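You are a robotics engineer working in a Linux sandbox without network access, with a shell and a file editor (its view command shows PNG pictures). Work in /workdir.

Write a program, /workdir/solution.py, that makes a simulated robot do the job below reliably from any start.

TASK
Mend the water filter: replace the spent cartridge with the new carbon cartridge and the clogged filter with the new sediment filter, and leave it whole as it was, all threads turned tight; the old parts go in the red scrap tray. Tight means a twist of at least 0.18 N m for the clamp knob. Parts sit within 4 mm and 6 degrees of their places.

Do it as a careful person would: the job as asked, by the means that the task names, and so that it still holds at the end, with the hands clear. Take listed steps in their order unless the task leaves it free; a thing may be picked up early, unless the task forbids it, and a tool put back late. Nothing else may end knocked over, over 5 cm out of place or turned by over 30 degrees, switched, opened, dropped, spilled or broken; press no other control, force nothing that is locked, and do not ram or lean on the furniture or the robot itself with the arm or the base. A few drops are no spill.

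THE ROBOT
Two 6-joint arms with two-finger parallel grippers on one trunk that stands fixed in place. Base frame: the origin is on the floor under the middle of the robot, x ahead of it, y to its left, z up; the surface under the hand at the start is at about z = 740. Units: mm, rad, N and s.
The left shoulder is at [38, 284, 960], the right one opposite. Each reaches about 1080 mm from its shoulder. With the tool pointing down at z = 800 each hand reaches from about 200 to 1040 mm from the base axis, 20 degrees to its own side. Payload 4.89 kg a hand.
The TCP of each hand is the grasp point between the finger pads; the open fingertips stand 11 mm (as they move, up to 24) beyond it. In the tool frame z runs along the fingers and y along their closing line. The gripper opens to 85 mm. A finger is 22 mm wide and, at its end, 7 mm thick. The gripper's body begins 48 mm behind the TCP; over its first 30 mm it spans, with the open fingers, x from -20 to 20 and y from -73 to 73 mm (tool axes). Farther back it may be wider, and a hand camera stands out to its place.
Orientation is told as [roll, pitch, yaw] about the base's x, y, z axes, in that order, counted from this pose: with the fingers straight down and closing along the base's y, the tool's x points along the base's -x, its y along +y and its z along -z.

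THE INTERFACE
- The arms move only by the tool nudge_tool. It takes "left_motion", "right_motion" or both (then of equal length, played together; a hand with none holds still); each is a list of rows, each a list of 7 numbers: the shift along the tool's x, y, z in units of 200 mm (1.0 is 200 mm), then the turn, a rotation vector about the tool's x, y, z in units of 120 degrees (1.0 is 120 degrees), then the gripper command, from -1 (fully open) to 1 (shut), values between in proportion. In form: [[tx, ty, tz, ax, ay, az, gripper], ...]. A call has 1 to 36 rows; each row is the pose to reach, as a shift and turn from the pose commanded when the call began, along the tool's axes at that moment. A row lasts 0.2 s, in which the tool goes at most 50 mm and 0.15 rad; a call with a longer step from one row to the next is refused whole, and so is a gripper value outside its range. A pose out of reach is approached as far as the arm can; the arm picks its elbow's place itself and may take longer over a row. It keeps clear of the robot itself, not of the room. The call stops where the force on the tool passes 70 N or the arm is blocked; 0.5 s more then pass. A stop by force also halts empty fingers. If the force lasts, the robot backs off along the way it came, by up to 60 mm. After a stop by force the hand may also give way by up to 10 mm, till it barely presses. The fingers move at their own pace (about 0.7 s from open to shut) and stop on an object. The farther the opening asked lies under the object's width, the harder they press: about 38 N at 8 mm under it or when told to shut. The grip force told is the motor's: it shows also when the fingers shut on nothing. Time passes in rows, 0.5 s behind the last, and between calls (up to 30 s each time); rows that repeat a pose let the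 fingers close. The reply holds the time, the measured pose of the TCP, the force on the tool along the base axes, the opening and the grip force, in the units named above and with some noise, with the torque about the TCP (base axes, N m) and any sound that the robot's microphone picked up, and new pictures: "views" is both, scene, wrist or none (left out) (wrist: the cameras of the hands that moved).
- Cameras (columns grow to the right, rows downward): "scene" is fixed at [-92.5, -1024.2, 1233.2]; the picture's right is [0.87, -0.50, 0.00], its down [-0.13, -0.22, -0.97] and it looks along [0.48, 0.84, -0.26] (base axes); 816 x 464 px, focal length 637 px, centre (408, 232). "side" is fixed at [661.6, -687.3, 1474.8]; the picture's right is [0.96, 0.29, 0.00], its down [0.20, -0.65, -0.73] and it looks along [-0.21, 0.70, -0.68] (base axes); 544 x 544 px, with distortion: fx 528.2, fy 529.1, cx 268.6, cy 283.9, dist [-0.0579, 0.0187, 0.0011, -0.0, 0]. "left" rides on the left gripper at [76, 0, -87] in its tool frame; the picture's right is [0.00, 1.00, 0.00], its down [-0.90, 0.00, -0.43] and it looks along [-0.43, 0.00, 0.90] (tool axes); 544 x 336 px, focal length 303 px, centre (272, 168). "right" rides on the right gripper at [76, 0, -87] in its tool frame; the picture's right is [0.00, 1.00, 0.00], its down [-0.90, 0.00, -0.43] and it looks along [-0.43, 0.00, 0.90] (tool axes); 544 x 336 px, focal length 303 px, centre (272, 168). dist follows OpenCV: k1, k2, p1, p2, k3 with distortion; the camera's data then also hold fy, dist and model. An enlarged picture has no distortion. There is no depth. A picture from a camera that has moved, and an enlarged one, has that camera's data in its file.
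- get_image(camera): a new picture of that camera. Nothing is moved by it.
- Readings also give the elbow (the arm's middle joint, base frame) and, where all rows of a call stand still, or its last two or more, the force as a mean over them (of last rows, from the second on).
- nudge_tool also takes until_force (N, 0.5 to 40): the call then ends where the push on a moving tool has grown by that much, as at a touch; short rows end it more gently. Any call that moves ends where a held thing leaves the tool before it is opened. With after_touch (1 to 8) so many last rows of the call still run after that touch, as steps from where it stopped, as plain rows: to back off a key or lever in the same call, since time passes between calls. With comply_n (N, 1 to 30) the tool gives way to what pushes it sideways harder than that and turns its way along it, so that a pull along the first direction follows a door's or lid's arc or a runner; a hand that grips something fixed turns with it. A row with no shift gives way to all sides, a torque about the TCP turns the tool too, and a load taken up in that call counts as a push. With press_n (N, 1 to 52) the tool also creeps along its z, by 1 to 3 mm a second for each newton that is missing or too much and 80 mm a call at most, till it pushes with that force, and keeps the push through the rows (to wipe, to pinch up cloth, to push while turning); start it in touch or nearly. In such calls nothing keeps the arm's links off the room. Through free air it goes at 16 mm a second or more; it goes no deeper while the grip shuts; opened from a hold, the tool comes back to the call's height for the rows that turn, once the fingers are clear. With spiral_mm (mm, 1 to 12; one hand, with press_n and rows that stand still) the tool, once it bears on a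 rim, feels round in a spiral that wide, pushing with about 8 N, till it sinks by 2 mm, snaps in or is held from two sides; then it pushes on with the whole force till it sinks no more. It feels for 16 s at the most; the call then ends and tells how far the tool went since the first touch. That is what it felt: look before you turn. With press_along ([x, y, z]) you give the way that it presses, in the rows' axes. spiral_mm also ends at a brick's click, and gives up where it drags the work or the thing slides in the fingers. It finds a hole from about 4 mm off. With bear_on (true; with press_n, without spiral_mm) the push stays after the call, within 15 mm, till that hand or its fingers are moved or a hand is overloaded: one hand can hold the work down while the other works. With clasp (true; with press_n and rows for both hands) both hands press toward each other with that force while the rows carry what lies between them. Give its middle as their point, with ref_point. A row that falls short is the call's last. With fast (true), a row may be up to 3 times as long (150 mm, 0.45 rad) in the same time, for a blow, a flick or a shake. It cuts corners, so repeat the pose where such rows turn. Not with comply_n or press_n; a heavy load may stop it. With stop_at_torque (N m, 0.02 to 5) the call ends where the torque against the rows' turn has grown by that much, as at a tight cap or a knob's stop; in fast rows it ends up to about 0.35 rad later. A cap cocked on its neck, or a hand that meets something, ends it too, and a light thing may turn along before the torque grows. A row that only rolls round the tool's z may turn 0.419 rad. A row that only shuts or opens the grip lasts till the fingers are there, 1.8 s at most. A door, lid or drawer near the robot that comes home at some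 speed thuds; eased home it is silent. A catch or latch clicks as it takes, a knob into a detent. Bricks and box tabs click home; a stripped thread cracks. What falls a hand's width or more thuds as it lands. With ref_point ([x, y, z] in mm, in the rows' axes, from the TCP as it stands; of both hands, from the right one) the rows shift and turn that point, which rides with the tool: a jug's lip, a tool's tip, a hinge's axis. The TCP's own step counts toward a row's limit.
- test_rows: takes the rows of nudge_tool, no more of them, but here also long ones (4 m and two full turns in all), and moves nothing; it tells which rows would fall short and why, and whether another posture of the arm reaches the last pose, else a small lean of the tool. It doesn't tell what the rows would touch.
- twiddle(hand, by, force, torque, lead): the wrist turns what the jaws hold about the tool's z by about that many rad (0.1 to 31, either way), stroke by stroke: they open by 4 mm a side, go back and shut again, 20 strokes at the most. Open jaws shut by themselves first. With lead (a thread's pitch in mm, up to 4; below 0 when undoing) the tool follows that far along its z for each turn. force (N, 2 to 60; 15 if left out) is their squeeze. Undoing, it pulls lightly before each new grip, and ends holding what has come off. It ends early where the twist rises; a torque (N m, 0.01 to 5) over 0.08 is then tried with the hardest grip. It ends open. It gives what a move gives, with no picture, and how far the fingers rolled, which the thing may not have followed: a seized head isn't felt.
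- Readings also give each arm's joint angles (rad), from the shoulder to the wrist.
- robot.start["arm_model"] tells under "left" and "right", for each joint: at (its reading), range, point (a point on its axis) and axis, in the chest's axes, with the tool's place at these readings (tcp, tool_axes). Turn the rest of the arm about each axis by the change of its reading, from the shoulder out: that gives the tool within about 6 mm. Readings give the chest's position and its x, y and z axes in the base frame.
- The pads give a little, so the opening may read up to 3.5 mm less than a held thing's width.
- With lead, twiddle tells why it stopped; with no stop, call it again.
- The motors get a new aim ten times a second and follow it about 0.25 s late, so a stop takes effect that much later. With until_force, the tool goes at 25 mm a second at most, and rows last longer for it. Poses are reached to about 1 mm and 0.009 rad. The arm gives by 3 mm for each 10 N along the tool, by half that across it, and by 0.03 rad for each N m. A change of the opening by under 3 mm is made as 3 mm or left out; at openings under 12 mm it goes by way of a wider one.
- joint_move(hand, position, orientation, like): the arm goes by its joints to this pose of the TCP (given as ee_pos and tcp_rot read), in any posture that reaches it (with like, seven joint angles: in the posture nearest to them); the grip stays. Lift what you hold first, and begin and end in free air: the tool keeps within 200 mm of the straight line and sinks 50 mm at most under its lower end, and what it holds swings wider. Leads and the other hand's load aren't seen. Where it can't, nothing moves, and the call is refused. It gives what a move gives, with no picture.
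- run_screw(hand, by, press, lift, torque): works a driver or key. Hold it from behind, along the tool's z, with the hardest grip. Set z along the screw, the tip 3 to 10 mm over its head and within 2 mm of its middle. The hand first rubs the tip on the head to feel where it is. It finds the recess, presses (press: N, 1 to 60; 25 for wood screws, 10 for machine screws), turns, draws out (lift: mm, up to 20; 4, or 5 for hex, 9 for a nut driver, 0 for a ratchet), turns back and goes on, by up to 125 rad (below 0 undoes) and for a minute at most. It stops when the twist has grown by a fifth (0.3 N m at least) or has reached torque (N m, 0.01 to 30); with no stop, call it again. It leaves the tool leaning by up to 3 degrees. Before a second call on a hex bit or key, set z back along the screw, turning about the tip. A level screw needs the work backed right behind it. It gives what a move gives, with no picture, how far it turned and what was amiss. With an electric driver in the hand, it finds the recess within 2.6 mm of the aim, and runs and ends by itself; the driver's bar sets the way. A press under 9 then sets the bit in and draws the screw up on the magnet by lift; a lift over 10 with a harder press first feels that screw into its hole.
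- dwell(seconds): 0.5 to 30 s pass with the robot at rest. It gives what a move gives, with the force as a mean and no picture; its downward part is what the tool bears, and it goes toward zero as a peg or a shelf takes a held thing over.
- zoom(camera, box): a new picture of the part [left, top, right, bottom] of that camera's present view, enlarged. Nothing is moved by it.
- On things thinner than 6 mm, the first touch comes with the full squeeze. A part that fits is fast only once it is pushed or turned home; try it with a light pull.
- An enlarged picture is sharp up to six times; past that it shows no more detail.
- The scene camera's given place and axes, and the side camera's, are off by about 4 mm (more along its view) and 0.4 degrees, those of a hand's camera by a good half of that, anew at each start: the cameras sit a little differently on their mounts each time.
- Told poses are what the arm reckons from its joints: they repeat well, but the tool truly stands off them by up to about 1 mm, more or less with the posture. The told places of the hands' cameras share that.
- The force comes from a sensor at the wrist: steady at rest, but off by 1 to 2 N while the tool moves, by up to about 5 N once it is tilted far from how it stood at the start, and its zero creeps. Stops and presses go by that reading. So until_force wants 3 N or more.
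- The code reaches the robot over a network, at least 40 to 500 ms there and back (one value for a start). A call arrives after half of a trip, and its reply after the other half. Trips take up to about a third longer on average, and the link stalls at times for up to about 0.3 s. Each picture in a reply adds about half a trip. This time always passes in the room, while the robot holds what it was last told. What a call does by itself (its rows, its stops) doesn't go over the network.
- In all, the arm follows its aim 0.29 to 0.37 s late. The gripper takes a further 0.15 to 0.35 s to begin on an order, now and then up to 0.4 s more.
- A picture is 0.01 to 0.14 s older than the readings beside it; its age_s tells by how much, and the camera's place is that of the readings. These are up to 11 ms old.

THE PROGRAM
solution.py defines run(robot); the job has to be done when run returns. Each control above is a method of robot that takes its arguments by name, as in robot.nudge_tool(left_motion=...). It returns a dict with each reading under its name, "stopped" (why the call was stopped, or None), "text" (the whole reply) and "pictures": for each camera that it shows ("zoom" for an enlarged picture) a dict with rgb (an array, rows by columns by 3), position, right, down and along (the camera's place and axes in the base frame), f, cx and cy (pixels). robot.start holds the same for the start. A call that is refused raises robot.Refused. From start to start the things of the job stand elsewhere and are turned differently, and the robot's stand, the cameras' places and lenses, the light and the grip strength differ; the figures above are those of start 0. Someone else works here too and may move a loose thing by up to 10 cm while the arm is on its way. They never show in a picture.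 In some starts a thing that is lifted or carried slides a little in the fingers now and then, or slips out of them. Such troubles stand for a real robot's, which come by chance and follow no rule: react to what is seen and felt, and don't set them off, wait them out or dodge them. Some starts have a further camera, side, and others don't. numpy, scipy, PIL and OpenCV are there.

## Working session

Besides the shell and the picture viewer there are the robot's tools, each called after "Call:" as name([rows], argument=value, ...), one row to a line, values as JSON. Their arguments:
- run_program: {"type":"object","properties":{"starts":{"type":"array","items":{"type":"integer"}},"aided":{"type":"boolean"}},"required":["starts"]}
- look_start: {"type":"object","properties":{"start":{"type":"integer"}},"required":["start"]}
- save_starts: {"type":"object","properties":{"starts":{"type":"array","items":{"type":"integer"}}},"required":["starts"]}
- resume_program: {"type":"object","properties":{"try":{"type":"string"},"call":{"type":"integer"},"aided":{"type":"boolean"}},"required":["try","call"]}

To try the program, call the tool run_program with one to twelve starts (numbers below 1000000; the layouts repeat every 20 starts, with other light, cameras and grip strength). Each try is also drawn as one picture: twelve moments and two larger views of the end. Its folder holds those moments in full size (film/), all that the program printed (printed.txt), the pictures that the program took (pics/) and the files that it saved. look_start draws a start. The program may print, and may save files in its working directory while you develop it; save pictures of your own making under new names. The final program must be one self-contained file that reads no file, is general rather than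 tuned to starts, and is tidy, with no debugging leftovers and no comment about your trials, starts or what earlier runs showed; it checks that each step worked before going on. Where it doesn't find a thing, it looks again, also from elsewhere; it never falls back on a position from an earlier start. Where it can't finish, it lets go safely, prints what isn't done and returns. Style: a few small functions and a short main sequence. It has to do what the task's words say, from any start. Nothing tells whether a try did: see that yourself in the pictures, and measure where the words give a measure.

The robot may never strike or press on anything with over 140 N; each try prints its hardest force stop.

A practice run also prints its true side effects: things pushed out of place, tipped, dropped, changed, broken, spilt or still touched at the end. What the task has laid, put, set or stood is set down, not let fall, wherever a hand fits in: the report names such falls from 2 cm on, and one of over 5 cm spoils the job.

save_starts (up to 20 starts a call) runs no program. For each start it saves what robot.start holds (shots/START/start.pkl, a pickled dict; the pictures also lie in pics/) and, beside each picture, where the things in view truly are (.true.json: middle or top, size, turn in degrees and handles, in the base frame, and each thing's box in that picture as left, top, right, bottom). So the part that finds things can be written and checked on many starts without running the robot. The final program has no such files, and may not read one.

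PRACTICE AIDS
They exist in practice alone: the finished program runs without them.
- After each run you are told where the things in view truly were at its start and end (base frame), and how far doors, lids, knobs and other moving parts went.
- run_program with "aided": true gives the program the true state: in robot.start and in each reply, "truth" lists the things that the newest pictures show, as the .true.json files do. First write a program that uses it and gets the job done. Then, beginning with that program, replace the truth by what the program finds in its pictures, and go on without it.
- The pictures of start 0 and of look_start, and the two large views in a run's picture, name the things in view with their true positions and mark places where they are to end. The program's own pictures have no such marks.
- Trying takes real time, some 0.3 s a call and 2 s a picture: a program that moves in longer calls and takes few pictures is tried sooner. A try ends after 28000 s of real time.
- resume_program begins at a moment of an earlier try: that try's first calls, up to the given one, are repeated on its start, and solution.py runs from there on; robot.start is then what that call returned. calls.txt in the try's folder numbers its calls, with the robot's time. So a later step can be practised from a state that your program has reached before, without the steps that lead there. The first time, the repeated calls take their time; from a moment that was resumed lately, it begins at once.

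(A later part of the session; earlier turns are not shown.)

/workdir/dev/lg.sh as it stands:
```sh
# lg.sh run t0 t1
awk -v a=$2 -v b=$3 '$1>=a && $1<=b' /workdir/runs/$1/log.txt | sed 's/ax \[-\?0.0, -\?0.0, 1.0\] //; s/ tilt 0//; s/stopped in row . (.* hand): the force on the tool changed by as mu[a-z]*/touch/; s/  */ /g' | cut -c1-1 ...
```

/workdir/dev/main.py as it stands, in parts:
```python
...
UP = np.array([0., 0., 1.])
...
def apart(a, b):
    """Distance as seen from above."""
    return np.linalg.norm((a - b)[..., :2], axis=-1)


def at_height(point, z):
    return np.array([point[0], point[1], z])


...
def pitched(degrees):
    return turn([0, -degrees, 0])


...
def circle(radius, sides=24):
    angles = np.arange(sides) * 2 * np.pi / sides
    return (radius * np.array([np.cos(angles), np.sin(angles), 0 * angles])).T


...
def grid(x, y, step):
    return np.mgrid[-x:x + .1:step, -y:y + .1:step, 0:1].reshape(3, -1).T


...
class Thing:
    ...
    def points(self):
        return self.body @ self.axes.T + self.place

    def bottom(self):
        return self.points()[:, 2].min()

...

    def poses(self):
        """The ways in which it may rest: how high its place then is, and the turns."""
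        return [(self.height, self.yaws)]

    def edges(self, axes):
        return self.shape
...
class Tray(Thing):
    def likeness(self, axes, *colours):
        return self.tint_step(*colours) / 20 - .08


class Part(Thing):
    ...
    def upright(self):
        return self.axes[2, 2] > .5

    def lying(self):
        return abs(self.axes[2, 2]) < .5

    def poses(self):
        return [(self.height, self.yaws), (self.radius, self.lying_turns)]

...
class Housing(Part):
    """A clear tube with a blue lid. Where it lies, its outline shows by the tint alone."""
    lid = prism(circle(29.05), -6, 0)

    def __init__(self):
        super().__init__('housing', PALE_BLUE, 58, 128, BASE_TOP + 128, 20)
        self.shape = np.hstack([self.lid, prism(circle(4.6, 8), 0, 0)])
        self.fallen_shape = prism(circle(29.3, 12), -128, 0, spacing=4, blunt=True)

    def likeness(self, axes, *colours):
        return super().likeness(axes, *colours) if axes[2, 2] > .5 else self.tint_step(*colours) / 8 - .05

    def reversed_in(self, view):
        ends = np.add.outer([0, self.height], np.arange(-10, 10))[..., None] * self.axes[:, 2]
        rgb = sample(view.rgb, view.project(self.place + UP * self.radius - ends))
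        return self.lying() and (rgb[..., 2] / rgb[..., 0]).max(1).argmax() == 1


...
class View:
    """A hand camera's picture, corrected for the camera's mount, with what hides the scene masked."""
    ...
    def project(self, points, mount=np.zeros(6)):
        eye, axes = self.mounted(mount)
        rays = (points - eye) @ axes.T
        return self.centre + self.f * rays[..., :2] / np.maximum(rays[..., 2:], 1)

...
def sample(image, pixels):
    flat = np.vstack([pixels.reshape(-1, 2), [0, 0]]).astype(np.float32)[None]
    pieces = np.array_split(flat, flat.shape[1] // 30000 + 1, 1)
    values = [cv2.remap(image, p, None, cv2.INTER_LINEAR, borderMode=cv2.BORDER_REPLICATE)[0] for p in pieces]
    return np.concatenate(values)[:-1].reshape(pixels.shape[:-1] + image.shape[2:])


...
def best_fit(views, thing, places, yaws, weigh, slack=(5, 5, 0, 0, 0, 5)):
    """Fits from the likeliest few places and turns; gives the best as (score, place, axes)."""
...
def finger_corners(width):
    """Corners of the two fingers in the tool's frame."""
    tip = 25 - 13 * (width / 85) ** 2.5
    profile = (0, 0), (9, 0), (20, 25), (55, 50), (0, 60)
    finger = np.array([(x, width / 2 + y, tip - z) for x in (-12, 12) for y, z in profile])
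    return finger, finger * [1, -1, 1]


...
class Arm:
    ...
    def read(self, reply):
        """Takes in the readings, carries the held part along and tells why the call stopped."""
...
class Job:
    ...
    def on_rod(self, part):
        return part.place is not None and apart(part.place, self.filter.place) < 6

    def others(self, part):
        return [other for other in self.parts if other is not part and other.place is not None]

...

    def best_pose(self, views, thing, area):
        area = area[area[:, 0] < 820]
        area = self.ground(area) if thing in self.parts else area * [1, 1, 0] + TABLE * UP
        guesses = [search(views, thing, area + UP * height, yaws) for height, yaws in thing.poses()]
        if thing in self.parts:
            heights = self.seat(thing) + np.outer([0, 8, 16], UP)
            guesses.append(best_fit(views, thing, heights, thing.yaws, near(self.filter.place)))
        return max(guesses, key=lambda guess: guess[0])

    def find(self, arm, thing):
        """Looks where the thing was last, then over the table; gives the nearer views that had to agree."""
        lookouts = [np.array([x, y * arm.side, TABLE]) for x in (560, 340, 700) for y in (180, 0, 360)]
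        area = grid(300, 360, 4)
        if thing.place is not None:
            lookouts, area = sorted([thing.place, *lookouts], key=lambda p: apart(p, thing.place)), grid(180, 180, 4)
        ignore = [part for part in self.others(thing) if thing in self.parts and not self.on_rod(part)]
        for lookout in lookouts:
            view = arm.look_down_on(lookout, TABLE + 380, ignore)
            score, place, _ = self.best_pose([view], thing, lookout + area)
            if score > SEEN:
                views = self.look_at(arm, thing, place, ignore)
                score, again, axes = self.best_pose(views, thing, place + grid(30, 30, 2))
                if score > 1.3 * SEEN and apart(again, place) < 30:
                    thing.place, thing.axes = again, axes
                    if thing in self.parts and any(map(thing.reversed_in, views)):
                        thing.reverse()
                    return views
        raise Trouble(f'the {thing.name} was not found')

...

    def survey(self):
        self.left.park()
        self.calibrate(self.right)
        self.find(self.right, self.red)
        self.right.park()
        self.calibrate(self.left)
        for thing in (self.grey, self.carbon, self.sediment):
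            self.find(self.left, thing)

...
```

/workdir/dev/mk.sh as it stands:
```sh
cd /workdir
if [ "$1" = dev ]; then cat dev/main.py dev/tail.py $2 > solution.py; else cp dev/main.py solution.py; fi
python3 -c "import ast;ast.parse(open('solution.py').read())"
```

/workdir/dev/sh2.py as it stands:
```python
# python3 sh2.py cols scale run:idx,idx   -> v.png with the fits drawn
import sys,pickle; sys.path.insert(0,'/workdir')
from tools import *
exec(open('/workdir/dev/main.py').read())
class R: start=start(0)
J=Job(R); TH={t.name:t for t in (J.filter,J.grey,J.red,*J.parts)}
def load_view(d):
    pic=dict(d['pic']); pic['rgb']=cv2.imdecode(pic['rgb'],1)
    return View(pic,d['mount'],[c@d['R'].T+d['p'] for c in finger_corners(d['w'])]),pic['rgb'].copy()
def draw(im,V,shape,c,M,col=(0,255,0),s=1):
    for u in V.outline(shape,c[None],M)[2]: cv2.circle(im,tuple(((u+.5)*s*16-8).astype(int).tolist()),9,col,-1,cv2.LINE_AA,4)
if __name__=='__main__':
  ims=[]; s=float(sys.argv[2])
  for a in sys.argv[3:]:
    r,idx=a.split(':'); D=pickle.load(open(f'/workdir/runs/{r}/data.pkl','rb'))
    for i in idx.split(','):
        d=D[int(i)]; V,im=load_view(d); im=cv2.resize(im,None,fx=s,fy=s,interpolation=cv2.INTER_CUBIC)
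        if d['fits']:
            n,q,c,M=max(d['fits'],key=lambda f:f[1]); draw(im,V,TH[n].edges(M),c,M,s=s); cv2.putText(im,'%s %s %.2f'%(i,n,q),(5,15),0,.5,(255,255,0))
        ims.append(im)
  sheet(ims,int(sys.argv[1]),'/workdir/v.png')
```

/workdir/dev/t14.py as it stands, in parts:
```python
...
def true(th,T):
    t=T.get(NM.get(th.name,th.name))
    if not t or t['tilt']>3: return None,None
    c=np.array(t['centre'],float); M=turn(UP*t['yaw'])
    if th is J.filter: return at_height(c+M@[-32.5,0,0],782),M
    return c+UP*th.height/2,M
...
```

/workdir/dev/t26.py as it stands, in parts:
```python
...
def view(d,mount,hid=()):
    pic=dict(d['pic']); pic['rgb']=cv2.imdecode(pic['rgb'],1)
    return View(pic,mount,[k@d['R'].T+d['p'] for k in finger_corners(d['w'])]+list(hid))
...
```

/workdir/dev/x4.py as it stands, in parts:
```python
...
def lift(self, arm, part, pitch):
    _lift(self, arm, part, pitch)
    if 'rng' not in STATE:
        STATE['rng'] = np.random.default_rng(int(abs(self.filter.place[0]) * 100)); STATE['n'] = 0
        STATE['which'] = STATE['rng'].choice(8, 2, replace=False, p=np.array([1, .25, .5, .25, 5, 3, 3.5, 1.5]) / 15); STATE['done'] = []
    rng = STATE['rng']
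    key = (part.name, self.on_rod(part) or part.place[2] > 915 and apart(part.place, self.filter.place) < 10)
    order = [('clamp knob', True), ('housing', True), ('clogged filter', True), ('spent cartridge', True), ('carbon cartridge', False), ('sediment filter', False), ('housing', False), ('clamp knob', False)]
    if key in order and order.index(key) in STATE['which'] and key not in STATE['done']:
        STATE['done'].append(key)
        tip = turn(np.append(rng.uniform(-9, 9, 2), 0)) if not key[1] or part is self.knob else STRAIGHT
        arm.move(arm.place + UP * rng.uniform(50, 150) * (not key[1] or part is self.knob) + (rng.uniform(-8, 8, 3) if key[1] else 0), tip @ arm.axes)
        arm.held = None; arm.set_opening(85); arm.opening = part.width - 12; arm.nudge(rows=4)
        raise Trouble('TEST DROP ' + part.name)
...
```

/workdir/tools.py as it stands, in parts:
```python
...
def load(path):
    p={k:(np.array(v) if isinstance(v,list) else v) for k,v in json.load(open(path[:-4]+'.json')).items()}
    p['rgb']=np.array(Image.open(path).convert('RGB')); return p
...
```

Call:
run_program(starts=[134,135,136,137,138,139,140,141,142,143,144,145])

```text
start 134: the program ran to its end; ended at 848 s after 324 calls; force stops 0; side effects: none; picture: runs/038_start134/film.png
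truly, at the start (base frame, mm): water filter middle [702.0, -20.0, 827.0], turned -136.0 degrees; carbon cartridge middle [549.0, 215.0, 781.0], turned -84.0 degrees; sediment filter middle [539.0, 304.0, 765.0], turned -84.0 degrees; clear housing middle [725.0, 2.0, 834.0], turned -136.0 degrees; clamp knob middle [725.0, 2.0, 909.0], turned -136.0 degrees; spent cartridge middle [725.0, 2.0, 807.0], turned -136.0 degrees; clogged filter middle [725.0, 2.0, 866.0], turned -136.0 degrees; filter scrap top [641.0, -261.0, 744.0], turned -94.0 degrees; grey tray middle [624.0, 268.0, 747.0], turned -84.0 degrees; red scrap tray middle [641.0, -261.0, 755.0], turned -94.0 degrees
truly, at the end (base frame, mm): water filter middle [702.0, -20.0, 827.0], turned -136.0 degrees; carbon cartridge middle [726.0, 4.0, 807.0], turned -85.0 degrees; sediment filter middle [726.0, 4.0, 866.0], turned -24.0 degrees; clear housing middle [726.0, 3.0, 834.0], turned -131.0 degrees; clamp knob middle [725.0, 3.0, 909.0], turned -157.0 degrees; spent cartridge middle [643.0, -223.0, 781.0], turned -29.0 degrees; clogged filter middle [637.0, -294.0, 765.0], turned -93.0 degrees; filter scrap top [641.0, -261.0, 744.0], turned -94.0 degrees
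The filter is mended.

start 135: the program ran to its end; ended at 856 s after 335 calls; force stops 0; side effects: none; picture: runs/038_start135/film.png
truly, at the start (base frame, mm): water filter middle [526.0, 4.0, 827.0], turned -79.0 degrees; carbon cartridge middle [488.0, 222.0, 781.0], turned -83.0 degrees; sediment filter middle [478.0, 311.0, 765.0], turned -83.0 degrees; clear housing middle [519.0, 36.0, 834.0], turned -79.0 degrees; clamp knob middle [519.0, 36.0, 909.0], turned -79.0 degrees; spent cartridge middle [519.0, 36.0, 807.0], turned -79.0 degrees; clogged filter middle [519.0, 36.0, 866.0], turned -79.0 degrees; filter scrap top [544.0, -224.0, 744.0], turned -102.0 degrees; grey tray middle [563.0, 276.0, 747.0], turned -83.0 degrees; red scrap tray middle [544.0, -224.0, 755.0], turned -102.0 degrees
truly, at the end (base frame, mm): water filter middle [526.0, 4.0, 827.0], turned -79.0 degrees; carbon cartridge middle [519.0, 37.0, 807.0], turned -139.0 degrees; sediment filter middle [519.0, 35.0, 866.0], turned -95.0 degrees; clear housing middle [519.0, 35.0, 834.0], turned -71.0 degrees; clamp knob middle [519.0, 36.0, 909.0], turned -96.0 degrees; spent cartridge middle [549.0, -187.0, 781.0], turned -41.0 degrees; clogged filter middle [535.0, -257.0, 765.0], turned -24.0 degrees; filter scrap top [544.0, -224.0, 744.0], turned -102.0 degrees
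 510.4 TROUBLE the sediment filter is not between the fingers
The filter is mended.

start 136: the program ran to its end; ended at 963 s after 343 calls; force stops 0; side effects: none; picture: runs/038_start136/film.png
truly, at the start (base frame, mm): water filter middle [587.0, 26.0, 827.0], turned -119.0 degrees; carbon cartridge middle [544.0, 253.0, 781.0], turned -101.0 degrees; sediment filter middle [561.0, 342.0, 765.0], turned -101.0 degrees; clear housing middle [602.0, 55.0, 834.0], turned -119.0 degrees; clamp knob middle [602.0, 55.0, 909.0], turned -119.0 degrees; spent cartridge middle [602.0, 55.0, 807.0], turned -119.0 degrees; clogged filter middle [602.0, 55.0, 866.0], turned -119.0 degrees; filter scrap top [602.0, -243.0, 744.0], turned -117.0 degrees; red scrap tray middle [602.0, -243.0, 755.0], turned -117.0 degrees; grey tray middle [631.0, 283.0, 747.0], turned -101.0 degrees
truly, at the end (base frame, mm): water filter middle [587.0, 26.0, 827.0], turned -119.0 degrees; carbon cartridge middle [603.0, 55.0, 807.0], turned -145.0 degrees; sediment filter middle [602.0, 54.0, 866.0], turned -153.0 degrees; clear housing middle [602.0, 55.0, 834.0], turned -118.0 degrees; clamp knob middle [602.0, 55.0, 909.0], turned -98.0 degrees; spent cartridge middle [619.0, -212.0, 781.0], turned -54.0 degrees; clogged filter middle [587.0, -277.0, 765.0], turned -102.0 degrees; filter scrap top [602.0, -243.0, 744.0], turned -117.0 degrees
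The filter is mended.

start 137: the program ran to its end; ended at 882 s after 327 calls; force stops 0; side effects: none; picture: runs/038_start137/film.png
truly, at the start (base frame, mm): water filter middle [757.0, 35.0, 827.0], turned -120.0 degrees; carbon cartridge middle [609.0, 266.0, 781.0], turned -92.0 degrees; sediment filter middle [612.0, 356.0, 765.0], turned -92.0 degrees; clear housing middle [774.0, 63.0, 834.0], turned -120.0 degrees; clamp knob middle [774.0, 63.0, 909.0], turned -120.0 degrees; spent cartridge middle [774.0, 63.0, 807.0], turned -120.0 degrees; clogged filter middle [774.0, 63.0, 866.0], turned -120.0 degrees; filter scrap top [678.0, -245.0, 744.0], turned -99.0 degrees; red scrap tray middle [678.0, -245.0, 755.0], turned -99.0 degrees; grey tray middle [691.0, 308.0, 747.0], turned -92.0 degrees
truly, at the end (base frame, mm): water filter middle [757.0, 36.0, 827.0], turned -121.0 degrees; carbon cartridge middle [774.0, 64.0, 807.0], turned -149.0 degrees; sediment filter middle [773.0, 65.0, 866.0], turned -174.0 degrees; clear housing middle [774.0, 64.0, 834.0], turned -114.0 degrees; clamp knob middle [774.0, 64.0, 909.0], turned -159.0 degrees; spent cartridge middle [682.0, -209.0, 781.0], turned -36.0 degrees; clogged filter middle [671.0, -280.0, 765.0], turned -75.0 degrees; filter scrap top [678.0, -245.0, 744.0], turned -99.0 degrees
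The filter is mended.

start 138: the program ran to its end; ended at 1101 s after 653 calls; force stops 0; side effects: none; picture: runs/038_start138/film.png
truly, at the start (base frame, mm): water filter middle [646.0, -24.0, 827.0], turned -22.0 degrees; carbon cartridge middle [585.0, 145.0, 781.0], turned -93.0 degrees; sediment filter middle [589.0, 235.0, 765.0], turned -93.0 degrees; clear housing middle [616.0, -12.0, 834.0], turned -22.0 degrees; clamp knob middle [616.0, -12.0, 909.0], turned -22.0 degrees; spent cartridge middle [616.0, -12.0, 807.0], turned -22.0 degrees; clogged filter middle [616.0, -12.0, 866.0], turned -22.0 degrees; filter scrap top [579.0, -236.0, 744.0], turned -98.0 degrees; red scrap tray middle [579.0, -236.0, 755.0], turned -98.0 degrees
truly, at the end (base frame, mm): water filter middle [646.0, -24.0, 827.0], turned -23.0 degrees; carbon cartridge middle [617.0, -12.0, 807.0], turned -136.0 degrees; sediment filter middle [615.0, -12.0, 866.0], turned -116.0 degrees; clear housing middle [665.0, 143.0, 808.0], turned -3.0 degrees; clamp knob middle [743.0, 184.0, 755.0], turned -12.0 degrees; spent cartridge middle [588.0, -198.0, 781.0], turned 33.0 degrees; clogged filter middle [574.0, -271.0, 765.0], turned 21.0 degrees; filter scrap top [579.0, -236.0, 744.0], turned -98.0 degrees
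 593.0    stop left stopped in row 5 (left hand): the held thing left the tool; the comman [667.0, 171.8, 1070.5] [-0.4, 0.0, -0.3]
 593.0 TROUBLE the housing slipped out of the fingers
 809.5 TROUBLE the housing does not go on the rod
 941.3 TROUBLE the housing was not found
1011.7 TROUBLE the grip on the housing failed
1046.1 TROUBLE the grip on the housing failed
1079.4 TROUBLE something is in the way of the fingers at the housing
Not done, because something is in the way of the fingers at the housing: close filter

start 139: the program ran to its end; ended at 840 s after 326 calls; force stops 0; side effects: none; picture: runs/038_start139/film.png
truly, at the start (base frame, mm): water filter middle [628.0, -44.0, 827.0], turned -66.0 degrees; carbon cartridge middle [587.0, 227.0, 781.0], turned -100.0 degrees; sediment filter middle [603.0, 316.0, 765.0], turned -100.0 degrees; clear housing middle [615.0, -15.0, 834.0], turned -66.0 degrees; clamp knob middle [615.0, -15.0, 909.0], turned -66.0 degrees; spent cartridge middle [615.0, -15.0, 807.0], turned -66.0 degrees; clogged filter middle [615.0, -15.0, 866.0], turned -66.0 degrees; filter scrap top [669.0, -310.0, 744.0], turned -57.0 degrees; red scrap tray middle [669.0, -310.0, 755.0], turned -57.0 degrees; grey tray middle [674.0, 258.0, 747.0], turned -100.0 degrees
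truly, at the end (base frame, mm): water filter middle [628.0, -44.0, 827.0], turned -66.0 degrees; carbon cartridge middle [615.0, -14.0, 807.0], turned -135.0 degrees; sediment filter middle [614.0, -15.0, 866.0], turned -131.0 degrees; clear housing middle [615.0, -15.0, 834.0], turned -62.0 degrees; clamp knob middle [615.0, -15.0, 909.0], turned -96.0 degrees; spent cartridge middle [649.0, -279.0, 781.0], turned -116.0 degrees; clogged filter middle [688.0, -339.0, 765.0], turned -112.0 degrees; filter scrap top [669.0, -310.0, 744.0], turned -57.0 degrees
The filter is mended.

start 140: the program ran to its end; ended at 895 s after 327 calls; force stops 0; side effects: none; picture: runs/038_start140/film.png
truly, at the start (base frame, mm): water filter middle [560.0, -8.0, 827.0], turned -76.0 degrees; carbon cartridge middle [549.0, 224.0, 781.0], turned -80.0 degrees; sediment filter middle [533.0, 313.0, 765.0], turned -80.0 degrees; clear housing middle [553.0, 24.0, 834.0], turned -76.0 degrees; clamp knob middle [553.0, 24.0, 909.0], turned -76.0 degrees; spent cartridge middle [553.0, 24.0, 807.0], turned -76.0 degrees; clogged filter middle [553.0, 24.0, 866.0], turned -76.0 degrees; filter scrap top [490.0, -242.0, 744.0], turned -68.0 degrees; red scrap tray middle [490.0, -242.0, 755.0], turned -68.0 degrees; grey tray middle [620.0, 283.0, 747.0], turned -80.0 degrees
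truly, at the end (base frame, mm): water filter middle [560.0, -8.0, 827.0], turned -76.0 degrees; carbon cartridge middle [552.0, 24.0, 807.0], turned -59.0 degrees; sediment filter middle [552.0, 24.0, 866.0], turned -40.0 degrees; clear housing middle [552.0, 24.0, 834.0], turned -68.0 degrees; clamp knob middle [552.0, 24.0, 909.0], turned -97.0 degrees; spent cartridge middle [476.0, -207.0, 781.0], turned -131.0 degrees; clogged filter middle [502.0, -275.0, 765.0], turned -123.0 degrees; filter scrap top [490.0, -242.0, 744.0], turned -68.0 degrees; red scrap tray middle [490.0, -242.0, 755.0], turned -68.0 degrees
The filter is mended.

start 141: the program ran to its end; ended at 914 s after 322 calls; force stops 0; side effects: none; picture: runs/038_start141/film.png
truly, at the start (base frame, mm): water filter middle [598.0, -40.0, 827.0], turned -134.0 degrees; carbon cartridge middle [567.0, 223.0, 781.0], turned -115.0 degrees; sediment filter middle [605.0, 305.0, 765.0], turned -115.0 degrees; clear housing middle [621.0, -16.0, 834.0], turned -134.0 degrees; clamp knob middle [621.0, -16.0, 909.0], turned -134.0 degrees; spent cartridge middle [621.0, -16.0, 807.0], turned -134.0 degrees; clogged filter middle [621.0, -16.0, 866.0], turned -134.0 degrees; filter scrap top [572.0, -288.0, 744.0], turned -57.0 degrees; red scrap tray middle [572.0, -288.0, 755.0], turned -57.0 degrees; grey tray middle [658.0, 230.0, 747.0], turned -115.0 degrees
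truly, at the end (base frame, mm): water filter middle [598.0, -40.0, 827.0], turned -134.0 degrees; carbon cartridge middle [620.0, -16.0, 807.0], turned -162.0 degrees; sediment filter middle [621.0, -16.0, 866.0], turned -108.0 degrees; clear housing middle [621.0, -16.0, 834.0], turned -135.0 degrees; clamp knob middle [621.0, -17.0, 909.0], turned -162.0 degrees; spent cartridge middle [549.0, -256.0, 781.0], turned -125.0 degrees; clogged filter middle [590.0, -319.0, 765.0], turned 171.0 degrees; filter scrap top [572.0, -288.0, 744.0], turned -57.0 degrees
The filter is mended.

start 142: the program ran to its end; ended at 935 s after 323 calls; force stops 0; side effects: none; picture: runs/038_start142/film.png
truly, at the start (base frame, mm): water filter middle [445.0, 45.0, 827.0], turned -93.0 degrees; carbon cartridge middle [547.0, 251.0, 781.0], turned -93.0 degrees; sediment filter middle [552.0, 340.0, 765.0], turned -93.0 degrees; clear housing middle [447.0, 77.0, 834.0], turned -93.0 degrees; clamp knob middle [447.0, 77.0, 909.0], turned -93.0 degrees; spent cartridge middle [447.0, 77.0, 807.0], turned -93.0 degrees; clogged filter middle [447.0, 77.0, 866.0], turned -93.0 degrees; filter scrap top [488.0, -256.0, 744.0], turned -111.0 degrees; red scrap tray middle [488.0, -256.0, 755.0], turned -111.0 degrees
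truly, at the end (base frame, mm): water filter middle [445.0, 45.0, 827.0], turned -93.0 degrees; carbon cartridge middle [447.0, 77.0, 807.0], turned -136.0 degrees; sediment filter middle [448.0, 78.0, 866.0], turned -43.0 degrees; clear housing middle [446.0, 77.0, 834.0], turned -95.0 degrees; clamp knob middle [447.0, 77.0, 909.0], turned -98.0 degrees; spent cartridge middle [499.0, -224.0, 781.0], turned -50.0 degrees; clogged filter middle [473.0, -290.0, 765.0], turned -41.0 degrees; filter scrap top [488.0, -256.0, 744.0], turned -111.0 degrees; red scrap tray middle [488.0, -256.0, 755.0], turned -111.0 degrees
The filter is mended.

start 143: the program ran to its end; ended at 866 s after 319 calls; force stops 0; side effects: none; picture: runs/038_start143/film.png
truly, at the start (base frame, mm): water filter middle [576.0, -30.0, 827.0], turned -79.0 degrees; carbon cartridge middle [538.0, 224.0, 781.0], turned -101.0 degrees; sediment filter middle [554.0, 312.0, 765.0], turned -101.0 degrees; clear housing middle [569.0, 2.0, 834.0], turned -79.0 degrees; clamp knob middle [569.0, 2.0, 909.0], turned -79.0 degrees; spent cartridge middle [569.0, 2.0, 807.0], turned -79.0 degrees; clogged filter middle [569.0, 2.0, 866.0], turned -79.0 degrees; filter scrap top [581.0, -267.0, 744.0], turned -75.0 degrees; red scrap tray middle [581.0, -267.0, 755.0], turned -75.0 degrees; grey tray middle [625.0, 253.0, 747.0], turned -101.0 degrees
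truly, at the end (base frame, mm): water filter middle [575.0, -30.0, 827.0], turned -79.0 degrees; carbon cartridge middle [569.0, 2.0, 807.0], turned -140.0 degrees; sediment filter middle [569.0, 2.0, 866.0], turned -133.0 degrees; clear housing middle [568.0, 2.0, 834.0], turned -67.0 degrees; clamp knob middle [569.0, 2.0, 909.0], turned -97.0 degrees; spent cartridge middle [569.0, -233.0, 781.0], turned -145.0 degrees; clogged filter middle [589.0, -302.0, 765.0], turned 7.0 degrees; filter scrap top [581.0, -267.0, 744.0], turned -75.0 degrees
The filter is mended.

start 144: the program ran to its end; ended at 908 s after 322 calls; force stops 0; side effects: none; picture: runs/038_start144/film.png
truly, at the start (base frame, mm): water filter middle [561.0, -35.0, 827.0], turned -60.0 degrees; carbon cartridge middle [527.0, 196.0, 781.0], turned -85.0 degrees; sediment filter middle [519.0, 286.0, 765.0], turned -85.0 degrees; clear housing middle [545.0, -7.0, 834.0], turned -60.0 degrees; clamp knob middle [545.0, -7.0, 909.0], turned -60.0 degrees; spent cartridge middle [545.0, -7.0, 807.0], turned -60.0 degrees; clogged filter middle [545.0, -7.0, 866.0], turned -60.0 degrees; filter scrap top [561.0, -291.0, 744.0], turned -80.0 degrees; red scrap tray middle [561.0, -291.0, 755.0], turned -80.0 degrees; grey tray middle [603.0, 248.0, 747.0], turned -85.0 degrees
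truly, at the end (base frame, mm): water filter middle [561.0, -35.0, 827.0], turned -60.0 degrees; carbon cartridge middle [545.0, -7.0, 807.0], turned -139.0 degrees; sediment filter middle [545.0, -6.0, 866.0], turned -132.0 degrees; clear housing middle [545.0, -6.0, 834.0], turned -54.0 degrees; clamp knob middle [545.0, -6.0, 909.0], turned -96.0 degrees; spent cartridge middle [551.0, -251.0, 781.0], turned -127.0 degrees; clogged filter middle [565.0, -326.0, 765.0], turned 1.0 degrees; filter scrap top [561.0, -291.0, 744.0], turned -80.0 degrees; red scrap tray middle [561.0, -291.0, 755.0], turned -80.0 degrees
The filter is mended.

start 145: the program ran to its end; ended at 967 s after 365 calls; force stops 0; side effects: none; picture: runs/038_start145/film.png
truly, at the start (base frame, mm): water filter middle [573.0, -27.0, 827.0], turned -117.0 degrees; carbon cartridge middle [581.0, 185.0, 781.0], turned -86.0 degrees; sediment filter middle [574.0, 275.0, 765.0], turned -86.0 degrees; clear housing middle [588.0, 2.0, 834.0], turned -117.0 degrees; clamp knob middle [588.0, 2.0, 909.0], turned -117.0 degrees; spent cartridge middle [588.0, 2.0, 807.0], turned -117.0 degrees; clogged filter middle [588.0, 2.0, 866.0], turned -117.0 degrees; filter scrap top [680.0, -265.0, 744.0], turned -89.0 degrees; grey tray middle [657.0, 236.0, 747.0], turned -86.0 degrees; red scrap tray middle [680.0, -265.0, 755.0], turned -89.0 degrees
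truly, at the end (base frame, mm): water filter middle [573.0, -26.0, 827.0], turned -116.0 degrees; carbon cartridge middle [587.0, 3.0, 807.0], turned -143.0 degrees; sediment filter middle [586.0, 3.0, 866.0], turned -137.0 degrees; clear housing middle [586.0, 3.0, 834.0], turned -113.0 degrees; clamp knob middle [587.0, 3.0, 909.0], turned -156.0 degrees; spent cartridge middle [678.0, -226.0, 781.0], turned -167.0 degrees; clogged filter middle [680.0, -299.0, 765.0], turned -75.0 degrees; filter scrap top [680.0, -265.0, 744.0], turned -89.0 degrees
 695.1 TROUBLE the clamp knob is not between the fingers
The filter is mended.
```

```bash
cd /workdir && F="found\|pose\|TROUBLE\|took\|BROUGHT\|DROP"; sh dev/lg.sh 038_start138 570 1080 | grep "$F\|housing q 0.[3-9]" | grep -v "water filter" | cut -c1-120 | awk '!/slide/' | grep -v "q 0.*ax \[-\?0.0[0-9]" | head -64
```

```text
 571.9 BROUGHT sediment filter [-0.08, -0.5, 0.12]
 571.9 pose [666.69, 170.51, 852.26] heading -13.98 room 80.05
 577.0 #56 housing q 0.8 [666.1, 170.37, 872.26] ax [-0.0, -0.01, 1.0] yaw -10 
 577.0 pose [666.18, 170.53, 852.26] heading -15.61 room 79.59
 587.4 #57 housing q 0.49 [666.25, 170.53, 872.26] ax [-0.0, -0.01, 1.0] yaw -12 
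 589.3 took housing [666.3, 170.9, 852.5] w 57.6 F [0.1, 0.3, 0.3]
 593.0 TROUBLE the housing slipped out of the fingers
 607.5 #60 housing q 0.43 [778.06, 331.89, 868.0] yaw 0 
 612.2 #62 housing q 0.34 [773.33, 334.0, 868.0] yaw -1 
 612.2 found housing [773.33, 334.0, 868.0] [0.0, 0.0, 1.0] 
 612.2 pose [773.33, 334.0, 848.0] heading -12.66 room 77.86
 616.2 #63 housing q 0.34 [773.23, 333.61, 868.0] yaw 0 
 616.2 pose [773.23, 333.61, 848.0] heading -17.98 room 77.74
 628.5 took housing [773.4, 333.5, 847.7] w 58.0 F [-0.1, -0.1, 0.6]
 637.3 pose [615.47, -11.83, 877.7] heading -12.0 room 57.58
 809.5 TROUBLE the housing does not go on the rod
 817.1 pose [595.93, 234.55, 849.68] heading -12.0 room 78.81
 827.6 pose [666.5, 141.04, 844.34] heading -12.0 room 65.95
 872.5 #109 housing q 0.34 [741.86, 122.44, 773.0] ax [0.97, -0.26, 0.0] yaw -15 
 881.5 #112 housing q 0.34 [664.01, 143.47, 872.0] yaw -4 
 889.8 #115 housing q 0.32 [567.8, -139.33, 769.0] ax [0.36, 0.93, 0.0] yaw 69 
 895.5 #117 housing q 0.38 [597.59, -163.8, 773.0] ax [-0.55, 0.84, 0.0] yaw 123 
 908.9 #121 housing q 0.3 [655.52, 180.31, 773.0] ax [-0.55, 0.84, 0.0] yaw 123 
 941.3 TROUBLE the housing was not found
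 975.7 #141 housing q 0.33 [741.67, 122.72, 773.0] ax [0.96, -0.27, 0.0] yaw -16 
 984.9 #144 housing q 0.41 [805.7, -141.66, 868.0] yaw -2 
 992.6 #147 housing q 0.36 [591.55, -179.67, 773.0] ax [-0.26, 0.97, 0.0] yaw 105 
 998.7 #149 housing q 0.47 [598.47, -163.96, 773.0] ax [-0.14, 0.99, 0.0] yaw 98 
 998.7 found housing [598.47, -163.96, 773.0] [-0.14, 0.99, 0.0] 
 998.7 pose [607.57, -227.31, 773.0] heading -81.82 room -6.48
 998.7 pose [607.57, -227.31, 773.0] heading -81.82 room -6.48
 998.7 pose [607.57, -227.31, 773.0] heading -81.82 room -6.48
 998.7 pose [607.57, -227.31, 773.0] heading -81.82 room -6.48
 998.7 pose [607.57, -227.31, 773.0] heading -81.82 room -6.48
 998.7 pose [607.57, -227.31, 773.0] heading -81.82 room -6.48
1005.0 #150 housing q 0.33 [600.78, -163.83, 773.0] ax [-0.14, 0.99, 0.0] yaw 98 
1005.0 pose [609.63, -227.22, 773.0] heading -82.05 room -6.61
1011.7 TROUBLE the grip on the housing failed
1027.8 #153 housing q 0.76 [596.72, -183.76, 773.0] ax [-0.16, 0.99, 0.0] yaw 99 
1032.5 found housing [602.58, -169.11, 773.0] [0.05, 1.0, 0.0] 
1032.5 pose [599.66, -233.04, 773.0] heading -92.61 room -1.52
1032.5 pose [599.66, -233.04, 773.0] heading -92.61 room -1.52
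1032.5 pose [599.66, -233.04, 773.0] heading -92.61 room -1.52
1032.5 pose [599.66, -233.04, 773.0] heading -92.61 room -1.52
1032.5 pose [599.66, -233.04, 773.0] heading -92.61 room -1.52
1032.5 pose [599.66, -233.04, 773.0] heading -92.61 room -1.52
1039.0 pose [599.66, -233.04, 773.0] heading -92.61 room -1.52
1046.1 TROUBLE the grip on the housing failed
1068.3 found housing [602.79, -181.88, 773.0] [0.05, 1.0, 0.0] 
1068.3 pose [599.85, -245.81, 773.0] heading -92.62 room -3.98
1068.3 pose [599.85, -245.81, 773.0] heading -92.62 room -3.98
1068.3 pose [599.85, -245.81, 773.0] heading -92.62 room -3.98
1068.3 pose [599.85, -245.81, 773.0] heading -92.62 room -3.98
1068.3 pose [599.85, -245.81, 773.0] heading -92.62 room -3.98
1068.3 pose [599.85, -245.81, 773.0] heading -92.62 room -3.98
1074.9 pose [599.85, -245.81, 773.0] heading -92.62 room -3.98
1079.4 TROUBLE something is in the way of the fingers at the housing
```

```bash
cd /workdir/dev && python3 sh2.py 3 .85 038_start138:60,62,63,64,66,112,149,153,111
```

```text
(no output)
```

View /workdir/v.png

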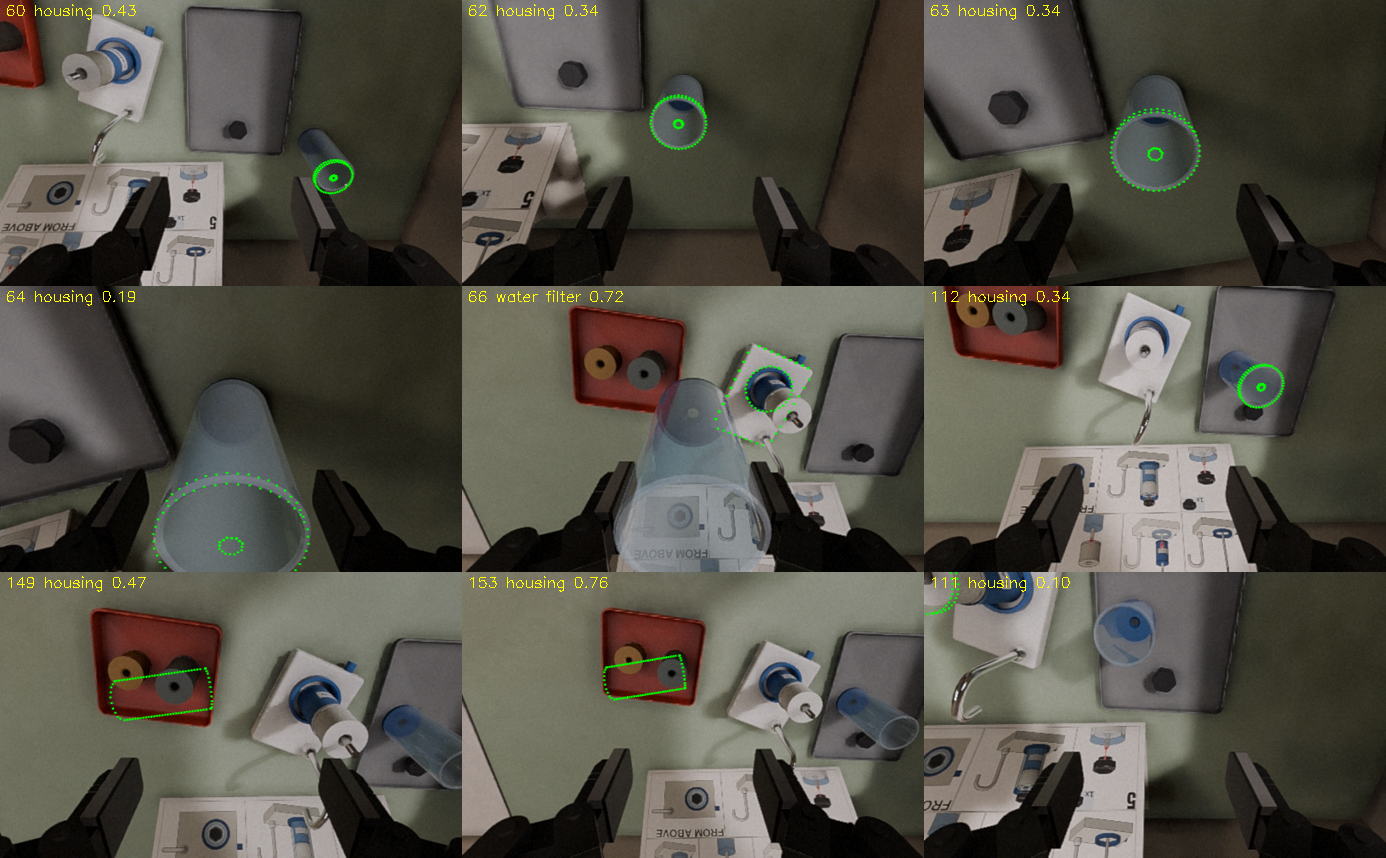

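```bash
cd /workdir && python3 - <<'E'
s=open('dev/main.py').read()
def rep(a,b):
    global s
    assert s.count(a)==1,a
    s=s.replace(a,b)
rep('''    """A clear tube with a blue lid. Where it lies, its outline shows by the tint alone."""''','''    """A clear tube with a blue lid. Unless the lid is on top, its outline shows by the tint alone."""''')
rep('''    def likeness(self, axes, *colours):
        return super()''','''    def poses(self):
        return super().poses() + [(0, [pitched(180)])]

    def likeness(self, axes, *colours):
        return super()''')
rep('''        ends = np.add.outer([0, self.height], np.arange(-10, 10))[..., None] * self.axes[:, 2]
        rgb = sample(view.rgb, view.project(self.place + UP * self.radius - ends))
        return self.lying() and (rgb[..., 2] / rgb[..., 0]).max(1).argmax() == 1
''','''        def blueness(points):
            rgb = sample(view.rgb, view.project(points))
            return rgb[..., 2] / rgb[..., 0]

        if self.lying():
            ends = np.add.outer([0, self.height], np.arange(-10, 10))[..., None] * self.axes[:, 2]
            return blueness(self.place + UP * self.radius - ends).max(1).argmax() == 1
        top = at_height(self.place, self.bottom() + self.height)
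        return (np.median(blueness(top + circle(.85 * self.radius))) > 1.7) != self.upright()
''')
rep('''        ignore = [part for part in self.others(thing) if thing in self.parts and not self.on_rod(part)]
''','''        ignore = [part for part in self.others(thing) if thing in self.parts and not self.on_rod(part)]
        ignore += [self.red] * (thing is self.housing)
''')
open('dev/main.py','w').write(s)
E
cd dev; cat > t48.py <<'E'
import sys,glob; sys.argv=['x']
exec(open('sh2.py').read().split("if __name__")[0])
from multiprocessing import Pool
th=J.housing; jobs=[]
for f in sorted(glob.glob('/workdir/runs/03*/data.pkl')):
    r=f.split('/')[3]
    D=pickle.load(open(f,'rb')); k=0
    for i,d in enumerate(D):
        f=[f for f in d['fits'] if f[0]=='housing']
        if len(f)==3 and (k<3 or r=='038_start138' and (i<122 or i in (147,149,153,155))): k+=1; jobs.append((r,i,[D[k] for k in range(i-D[i]['n']+1,i+1)],max(f,key=lambda f:f[1])))
def work(j):
    r,i,ds,old=j; d=ds[-1]
    for n,(p,M) in d['known'].items(): TH[n].place,TH[n].axes=p,M
    ignore=[p for p in J.others(th) if not J.on_rod(p)]+[J.red]
    Vs=[]
    for x in ds:
        pic=dict(x['pic']); pic['rgb']=cv2.imdecode(pic['rgb'],1)
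        Vs.append(View(pic,x['mount'],[c@x['R'].T+x['p'] for c in finger_corners(x['w'])]+[p.points() for p in ignore]))
    area=old[2]+grid(30,30,2) if len(ds)==2 else d['p']+[54,0,0]+grid(180,180,4)
    q,c,M=J.best_pose(Vs,th,area); th.place,th.axes=c,M
    top=at_height(c,th.bottom()+128); b=[]
    for V in Vs:
        rgb=sample(V.rgb,V.project(top+circle(.85*29))); b.append(round(float(np.median(rgb[:,2]/rgb[:,0])),1))
    return f'{r} {i} old {old[1]:.2f} new {q:.2f} {(c-64*M[:,2]).round().astype(int).tolist()} {M[2,2]:.0f} {b if not th.lying() else ""}'
with Pool(6) as p: print('\n'.join(p.map(work,jobs)))
E
python3 t48.py | sed 's/_start/s/' | paste - -
```

```text
030s115 35 old 0.81 new 0.81 [518, 35, 834] 1 [2.5]	030s115 37 old 0.71 new 0.71 [519, 36, 834] 1 [2.8, 2.5]
031s13 35 old 0.65 new 0.75 [687, 50, 834] -1 [1.9]	031s13 37 old 0.66 new 0.66 [679, 48, 834] 1 [2.8, 2.2]
031s18 78 old 0.59 new 0.64 [576, 226, 773] 0 	031s18 80 old 0.70 new 0.68 [576, 227, 773] 0 
031s18 83 old 0.55 new 0.68 [304, 201, 769] 0 	031s3 70 old 0.83 new 0.83 [641, 281, 808] 1 [2.6]
031s3 72 old 0.78 new 0.79 [641, 282, 808] 1 [2.4, 2.4]	031s7 60 old 0.82 new 0.82 [668, 240, 808] 1 [2.5]
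031s7 62 old 0.76 new 0.77 [667, 240, 808] 1 [2.5, 2.4]	031s8 66 old 0.24 new 0.30 [448, 39, 769] 0 
031s8 67 old 0.28 new 0.34 [436, 49, 834] -1 [0.9]	031s8 69 old 0.08 new 0.34 [448, 36, 834] -1 [0.8, 0.8]
033s13 73 old 0.59 new 0.62 [577, 117, 769] 0 	033s13 75 old 0.28 new 0.58 [578, 117, 769] 0 
033s13 76 old 0.52 new 0.61 [577, 118, 769] 0 	037s1 99 old 0.70 new 0.78 [626, -18, 834] -1 [2.0]
037s1 101 old 0.66 new 0.66 [620, -16, 834] 1 [2.6, 2.2]	037s14 105 old 0.75 new 0.80 [731, 3, 834] -1 [2.3]
037s14 107 old 0.61 new 0.68 [726, 2, 834] -1 [3.2, 2.5]	037s17 100 old 0.61 new 0.79 [780, 64, 834] -1 [2.3]
037s17 102 old 0.70 new 0.69 [774, 63, 834] 1 [3.2, 2.7]	037s19 107 old 0.70 new 0.78 [620, -15, 834] -1 [2.0]
037s19 109 old 0.64 new 0.64 [616, -13, 834] 1 [3.2, 2.3]	038s138 60 old 0.43 new 0.74 [773, 334, 804] -1 [1.0]
038s138 62 old 0.34 new 0.68 [774, 334, 804] -1 [1.0, 1.1]	038s138 103 old 0.28 new 0.53 [662, 142, 808] -1 [1.1]
038s138 105 old 0.24 new 0.54 [664, 142, 808] -1 [1.1, 1.1]	038s138 106 old 0.29 new 0.56 [665, 142, 808] -1 [1.1]
038s138 108 old 0.11 new 0.37 [607, -9, 834] -1 [1.0, 1.0]	038s138 109 old 0.34 new 0.62 [663, 143, 808] -1 [1.1]
038s138 111 old 0.10 new 0.26 [579, -2, 799] 0 	038s138 112 old 0.34 new 0.59 [664, 142, 808] -1 [1.1]
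038s138 114 old 0.19 new 0.54 [665, 142, 808] -1 [1.1, 1.1]	038s138 115 old 0.32 new 0.64 [666, 143, 808] -1 [0.9]
038s138 117 old 0.38 new 0.04 [616, -10, 834] 1 [1.0, 0.9]	038s138 118 old 0.26 new 0.35 [678, 110, 773] 0 
038s138 120 old 0.09 new 0.51 [664, 143, 808] -1 [1.1, 1.1]	038s138 121 old 0.30 new 0.58 [685, 121, 773] 0 
038s138 147 old 0.36 new 0.60 [665, 143, 808] -1 [1.1]	038s138 149 old 0.47 new 0.10 [617, -11, 834] 1 [0.9, 1.0]
038s138 153 old 0.76 new 0.42 [602, -28, 834] -1 [1.0]	038s138 155 old 0.69 new 0.13 [617, -11, 834] 1 [1.0, 1.0]
```

```bash
cd /workdir && python3 - <<'E'
s=open('dev/main.py').read()
def rep(a,b):
    global s
    assert s.count(a)==1,a
    s=s.replace(a,b)
rep('''            guesses.append(best_fit(views, thing, heights,''','''            guesses = [guess for guess in guesses if apart(guess[1], self.filter.place) > 40]
            guesses.append(best_fit(views, thing, heights,''')
rep('''    def best_pose(self, views, thing, area):
''','''    def best_pose(self, views, thing, area):
        """The best fit of the thing in the area: resting in any of its poses or, if it is a part, on the rod."""
''')
open('dev/main.py','w').write(s)
import pickle,numpy as np
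D=pickle.load(open('runs/038_start138/data.pkl','rb'))
d=D[59]; right=[x for x in D if x['cam']=='right'][-1]
known={k:(v[0].tolist(),v[1].tolist()) for k,v in d['known'].items()}
open('dev/x8.py','w').write(f'''
def survey(self):
    self.left.mount, self.right.mount = np.array({d['mount'].tolist()}), np.array({right['mount'].tolist()})
    for t in (self.filter, self.grey, self.red, *self.parts): t.place, t.axes = map(np.array, {known}[t.name])
    self.housing.place = np.array([666., 170., 872.])
Job.survey = survey
Job.open_filter = Job.scrap_old_parts = Job.fit_new_parts = lambda self: None
''')
E
sh dev/mk.sh dev dev/x8.py; awk '$2>592 && $2<606' runs/038_start138/calls.txt | tr '\n' ';'; cd dev;  python3 t48.py | sed 's/_start/s/' | grep -v "038s138 1[01][2-9]" | cut -d' ' -f1,2,6- | paste - - -
```

```text
253 593.0 s nudge_tool;254 594.8 s nudge_tool;255 596.4 s nudge_tool;256 598.1 s nudge_tool;257 599.9 s nudge_tool;258 600.9 s nudge_tool;259 602.5 s nudge_tool;260 602.7 s get_image;261 604.8 s nudge_tool;262 604.9 s get_image;030s115 35 0.79 [518, 36, 834] 1 [2.5]	030s115 37 0.71 [519, 36, 834] 1 [2.8, 2.5]	031s13 35 0.62 [679, 48, 834] 1 [2.2]
031s13 37 0.65 [679, 48, 834] 1 [2.8, 2.2]	031s18 78 0.64 [576, 226, 773] 0 	031s18 80 0.68 [576, 227, 773] 0 
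031s18 83 0.68 [304, 201, 769] 0 	031s3 70 0.83 [641, 281, 808] 1 [2.6]	031s3 72 0.79 [641, 282, 808] 1 [2.4, 2.4]
031s7 60 0.82 [668, 240, 808] 1 [2.5]	031s7 62 0.77 [667, 240, 808] 1 [2.5, 2.4]	031s8 66 0.30 [448, 39, 769] 0 
031s8 67 0.09 [456, 31, 834] 1 [0.9]	031s8 69 0.03 [457, 33, 842] 1 [0.8, 0.8]	033s13 73 0.62 [577, 117, 769] 0 
033s13 75 0.58 [578, 117, 769] 0 	033s13 76 0.61 [577, 118, 769] 0 	037s1 99 0.69 [620, -16, 834] 1 [2.3]
037s1 101 0.66 [620, -16, 834] 1 [2.6, 2.2]	037s14 105 0.71 [725, 1, 834] 1 [2.5]	037s14 107 0.61 [726, 1, 834] 1 [3.2, 2.5]
037s17 100 0.61 [773, 63, 842] 1 [2.5]	037s17 102 0.69 [774, 63, 834] 1 [3.2, 2.7]	037s19 107 0.69 [616, -14, 834] 1 [2.3]
037s19 109 0.63 [616, -13, 834] 1 [3.2, 2.3]	038s138 60 0.74 [773, 334, 804] -1 [1.0]	038s138 62 0.68 [774, 334, 804] -1 [1.0, 1.1]
038s138 111 0.10 [614, -12, 834] 1 [1.0, 0.9]	038s138 120 0.51 [664, 143, 808] -1 [1.1, 1.1]	038s138 121 0.58 [685, 121, 773] 0 
038s138 147 0.60 [665, 143, 808] -1 [1.1]	038s138 149 0.10 [617, -11, 834] 1 [0.9, 1.0]	038s138 153 0.23 [568, -43, 834] 1 [1.0]
038s138 155 0.13 [617, -11, 834] 1 [1.0, 1.0]		
```

Call:
resume_program(try="runs/038_start138", call=258, aided=true)

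```text
start 138: the program ran to its end; ended at 1059 s after 183 calls; force stops 0; side effects: none; picture: runs/039_start138/film.png
truly, at the start (base frame, mm): water filter middle [646.0, -24.0, 827.0], turned -22.0 degrees; carbon cartridge middle [585.0, 145.0, 781.0], turned -93.0 degrees; sediment filter middle [589.0, 235.0, 765.0], turned -93.0 degrees; clear housing middle [616.0, -12.0, 834.0], turned -22.0 degrees; clamp knob middle [616.0, -12.0, 909.0], turned -22.0 degrees; spent cartridge middle [616.0, -12.0, 807.0], turned -22.0 degrees; clogged filter middle [616.0, -12.0, 866.0], turned -22.0 degrees; filter scrap top [579.0, -236.0, 744.0], turned -98.0 degrees; red scrap tray middle [579.0, -236.0, 755.0], turned -98.0 degrees
truly, at the end (base frame, mm): water filter middle [646.0, -24.0, 827.0], turned -22.0 degrees; carbon cartridge middle [617.0, -12.0, 807.0], turned -136.0 degrees; sediment filter middle [615.0, -12.0, 866.0], turned -117.0 degrees; clear housing middle [615.0, -12.0, 834.0], turned 117.0 degrees; clamp knob middle [616.0, -12.0, 909.0], turned -37.0 degrees; spent cartridge middle [581.0, -200.0, 781.0], turned 15.0 degrees; clogged filter middle [573.0, -271.0, 765.0], turned 21.0 degrees; filter scrap top [579.0, -236.0, 744.0], turned -98.0 degrees
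 603.0 TROUBLE the housing is not where it was
The filter is mended.
```

```bash
cd /workdir && python3 - <<'E'
import json,glob
f=sorted(glob.glob('shots/0/pics/*scene*.true.json'))[0]
for t in json.load(open(f)) if isinstance(json.load(open(f)),list) else json.load(open(f))['things']:
    if 'carbon' in t['name'] or 'sediment' in t['name']: print(t)
E
sh dev/lg.sh 039_start138 600 900 | grep "found housing\|took\|BROUGHT" | cut -c1-130
```

```text
{'name': 'carbon cartridge', 'centre': [549.0, 224.0, 781.0], 'size': [46.0, 46.0, 75.0], 'yaw': -80.0, 'tilt': 0, 'foot_top_z': [744.0, 819.0], 'box': [373, 244, 393, 282]}
{'name': 'sediment filter', 'centre': [533.0, 313.0, 765.0], 'size': [46.0, 46.0, 42.0], 'yaw': -80.0, 'tilt': 0, 'foot_top_z': [744.0, 786.0], 'box': [351, 249, 370, 272]}
 623.4 found housing [773.29, 333.62, 740.0] [-0.0, -0.0, -1.0] err [-0.7, -0.4, 0.0] tilt 180
 639.2 took housing [772.9, 333.8, 849.1] w 58.0 F [-0.2, 0.0, 0.5]
 674.1 found housing [298.96, 201.3, 740.0] [-0.0, -0.0, -1.0] 
 692.4 took housing [299.3, 201.1, 848.6] w 56.8 F [1.2, 2.2, 0.4]
 726.0 found housing [342.31, 242.32, 769.0] [0.71, 0.71, 0.0] err [-0.8, -0.0, 0.0] tilt 90
 739.8 took housing [330.2, 228.3, 768.8] w 57.1 F [0.9, 1.5, 1.1]
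 774.8 found housing [603.52, 232.53, 872.0] [0.0, 0.0, 1.0] err [-0.5, 0.5, 0.0]
 789.1 took housing [603.0, 232.1, 852.1] w 57.6 F [-0.3, 0.2, 0.7]
 824.3 BROUGHT housing [-0.49, -0.53, 0.14]
 842.2 took clamp knob [742.3, 182.9, 771.3] w 30.8 F [0.0, 0.0, 0.2]
```

```bash
cd /workdir && sed 's/rng.uniform(50, 150)/rng.uniform(60, 200)/; s/\* 100))/* 100) + 7)/; s/\[1, .25, .5, .25, 5, 3, 3.5, 1.5\]/[1.5, .5, .5, .5, 3, 2, 5, 2]/; s/arm.set_opening(85)/arm.set_opening(part.width + 8)/' dev/x4.py > dev/x9.py; sh dev/mk.sh dev dev/x9.py
```

```text
(no output)
```

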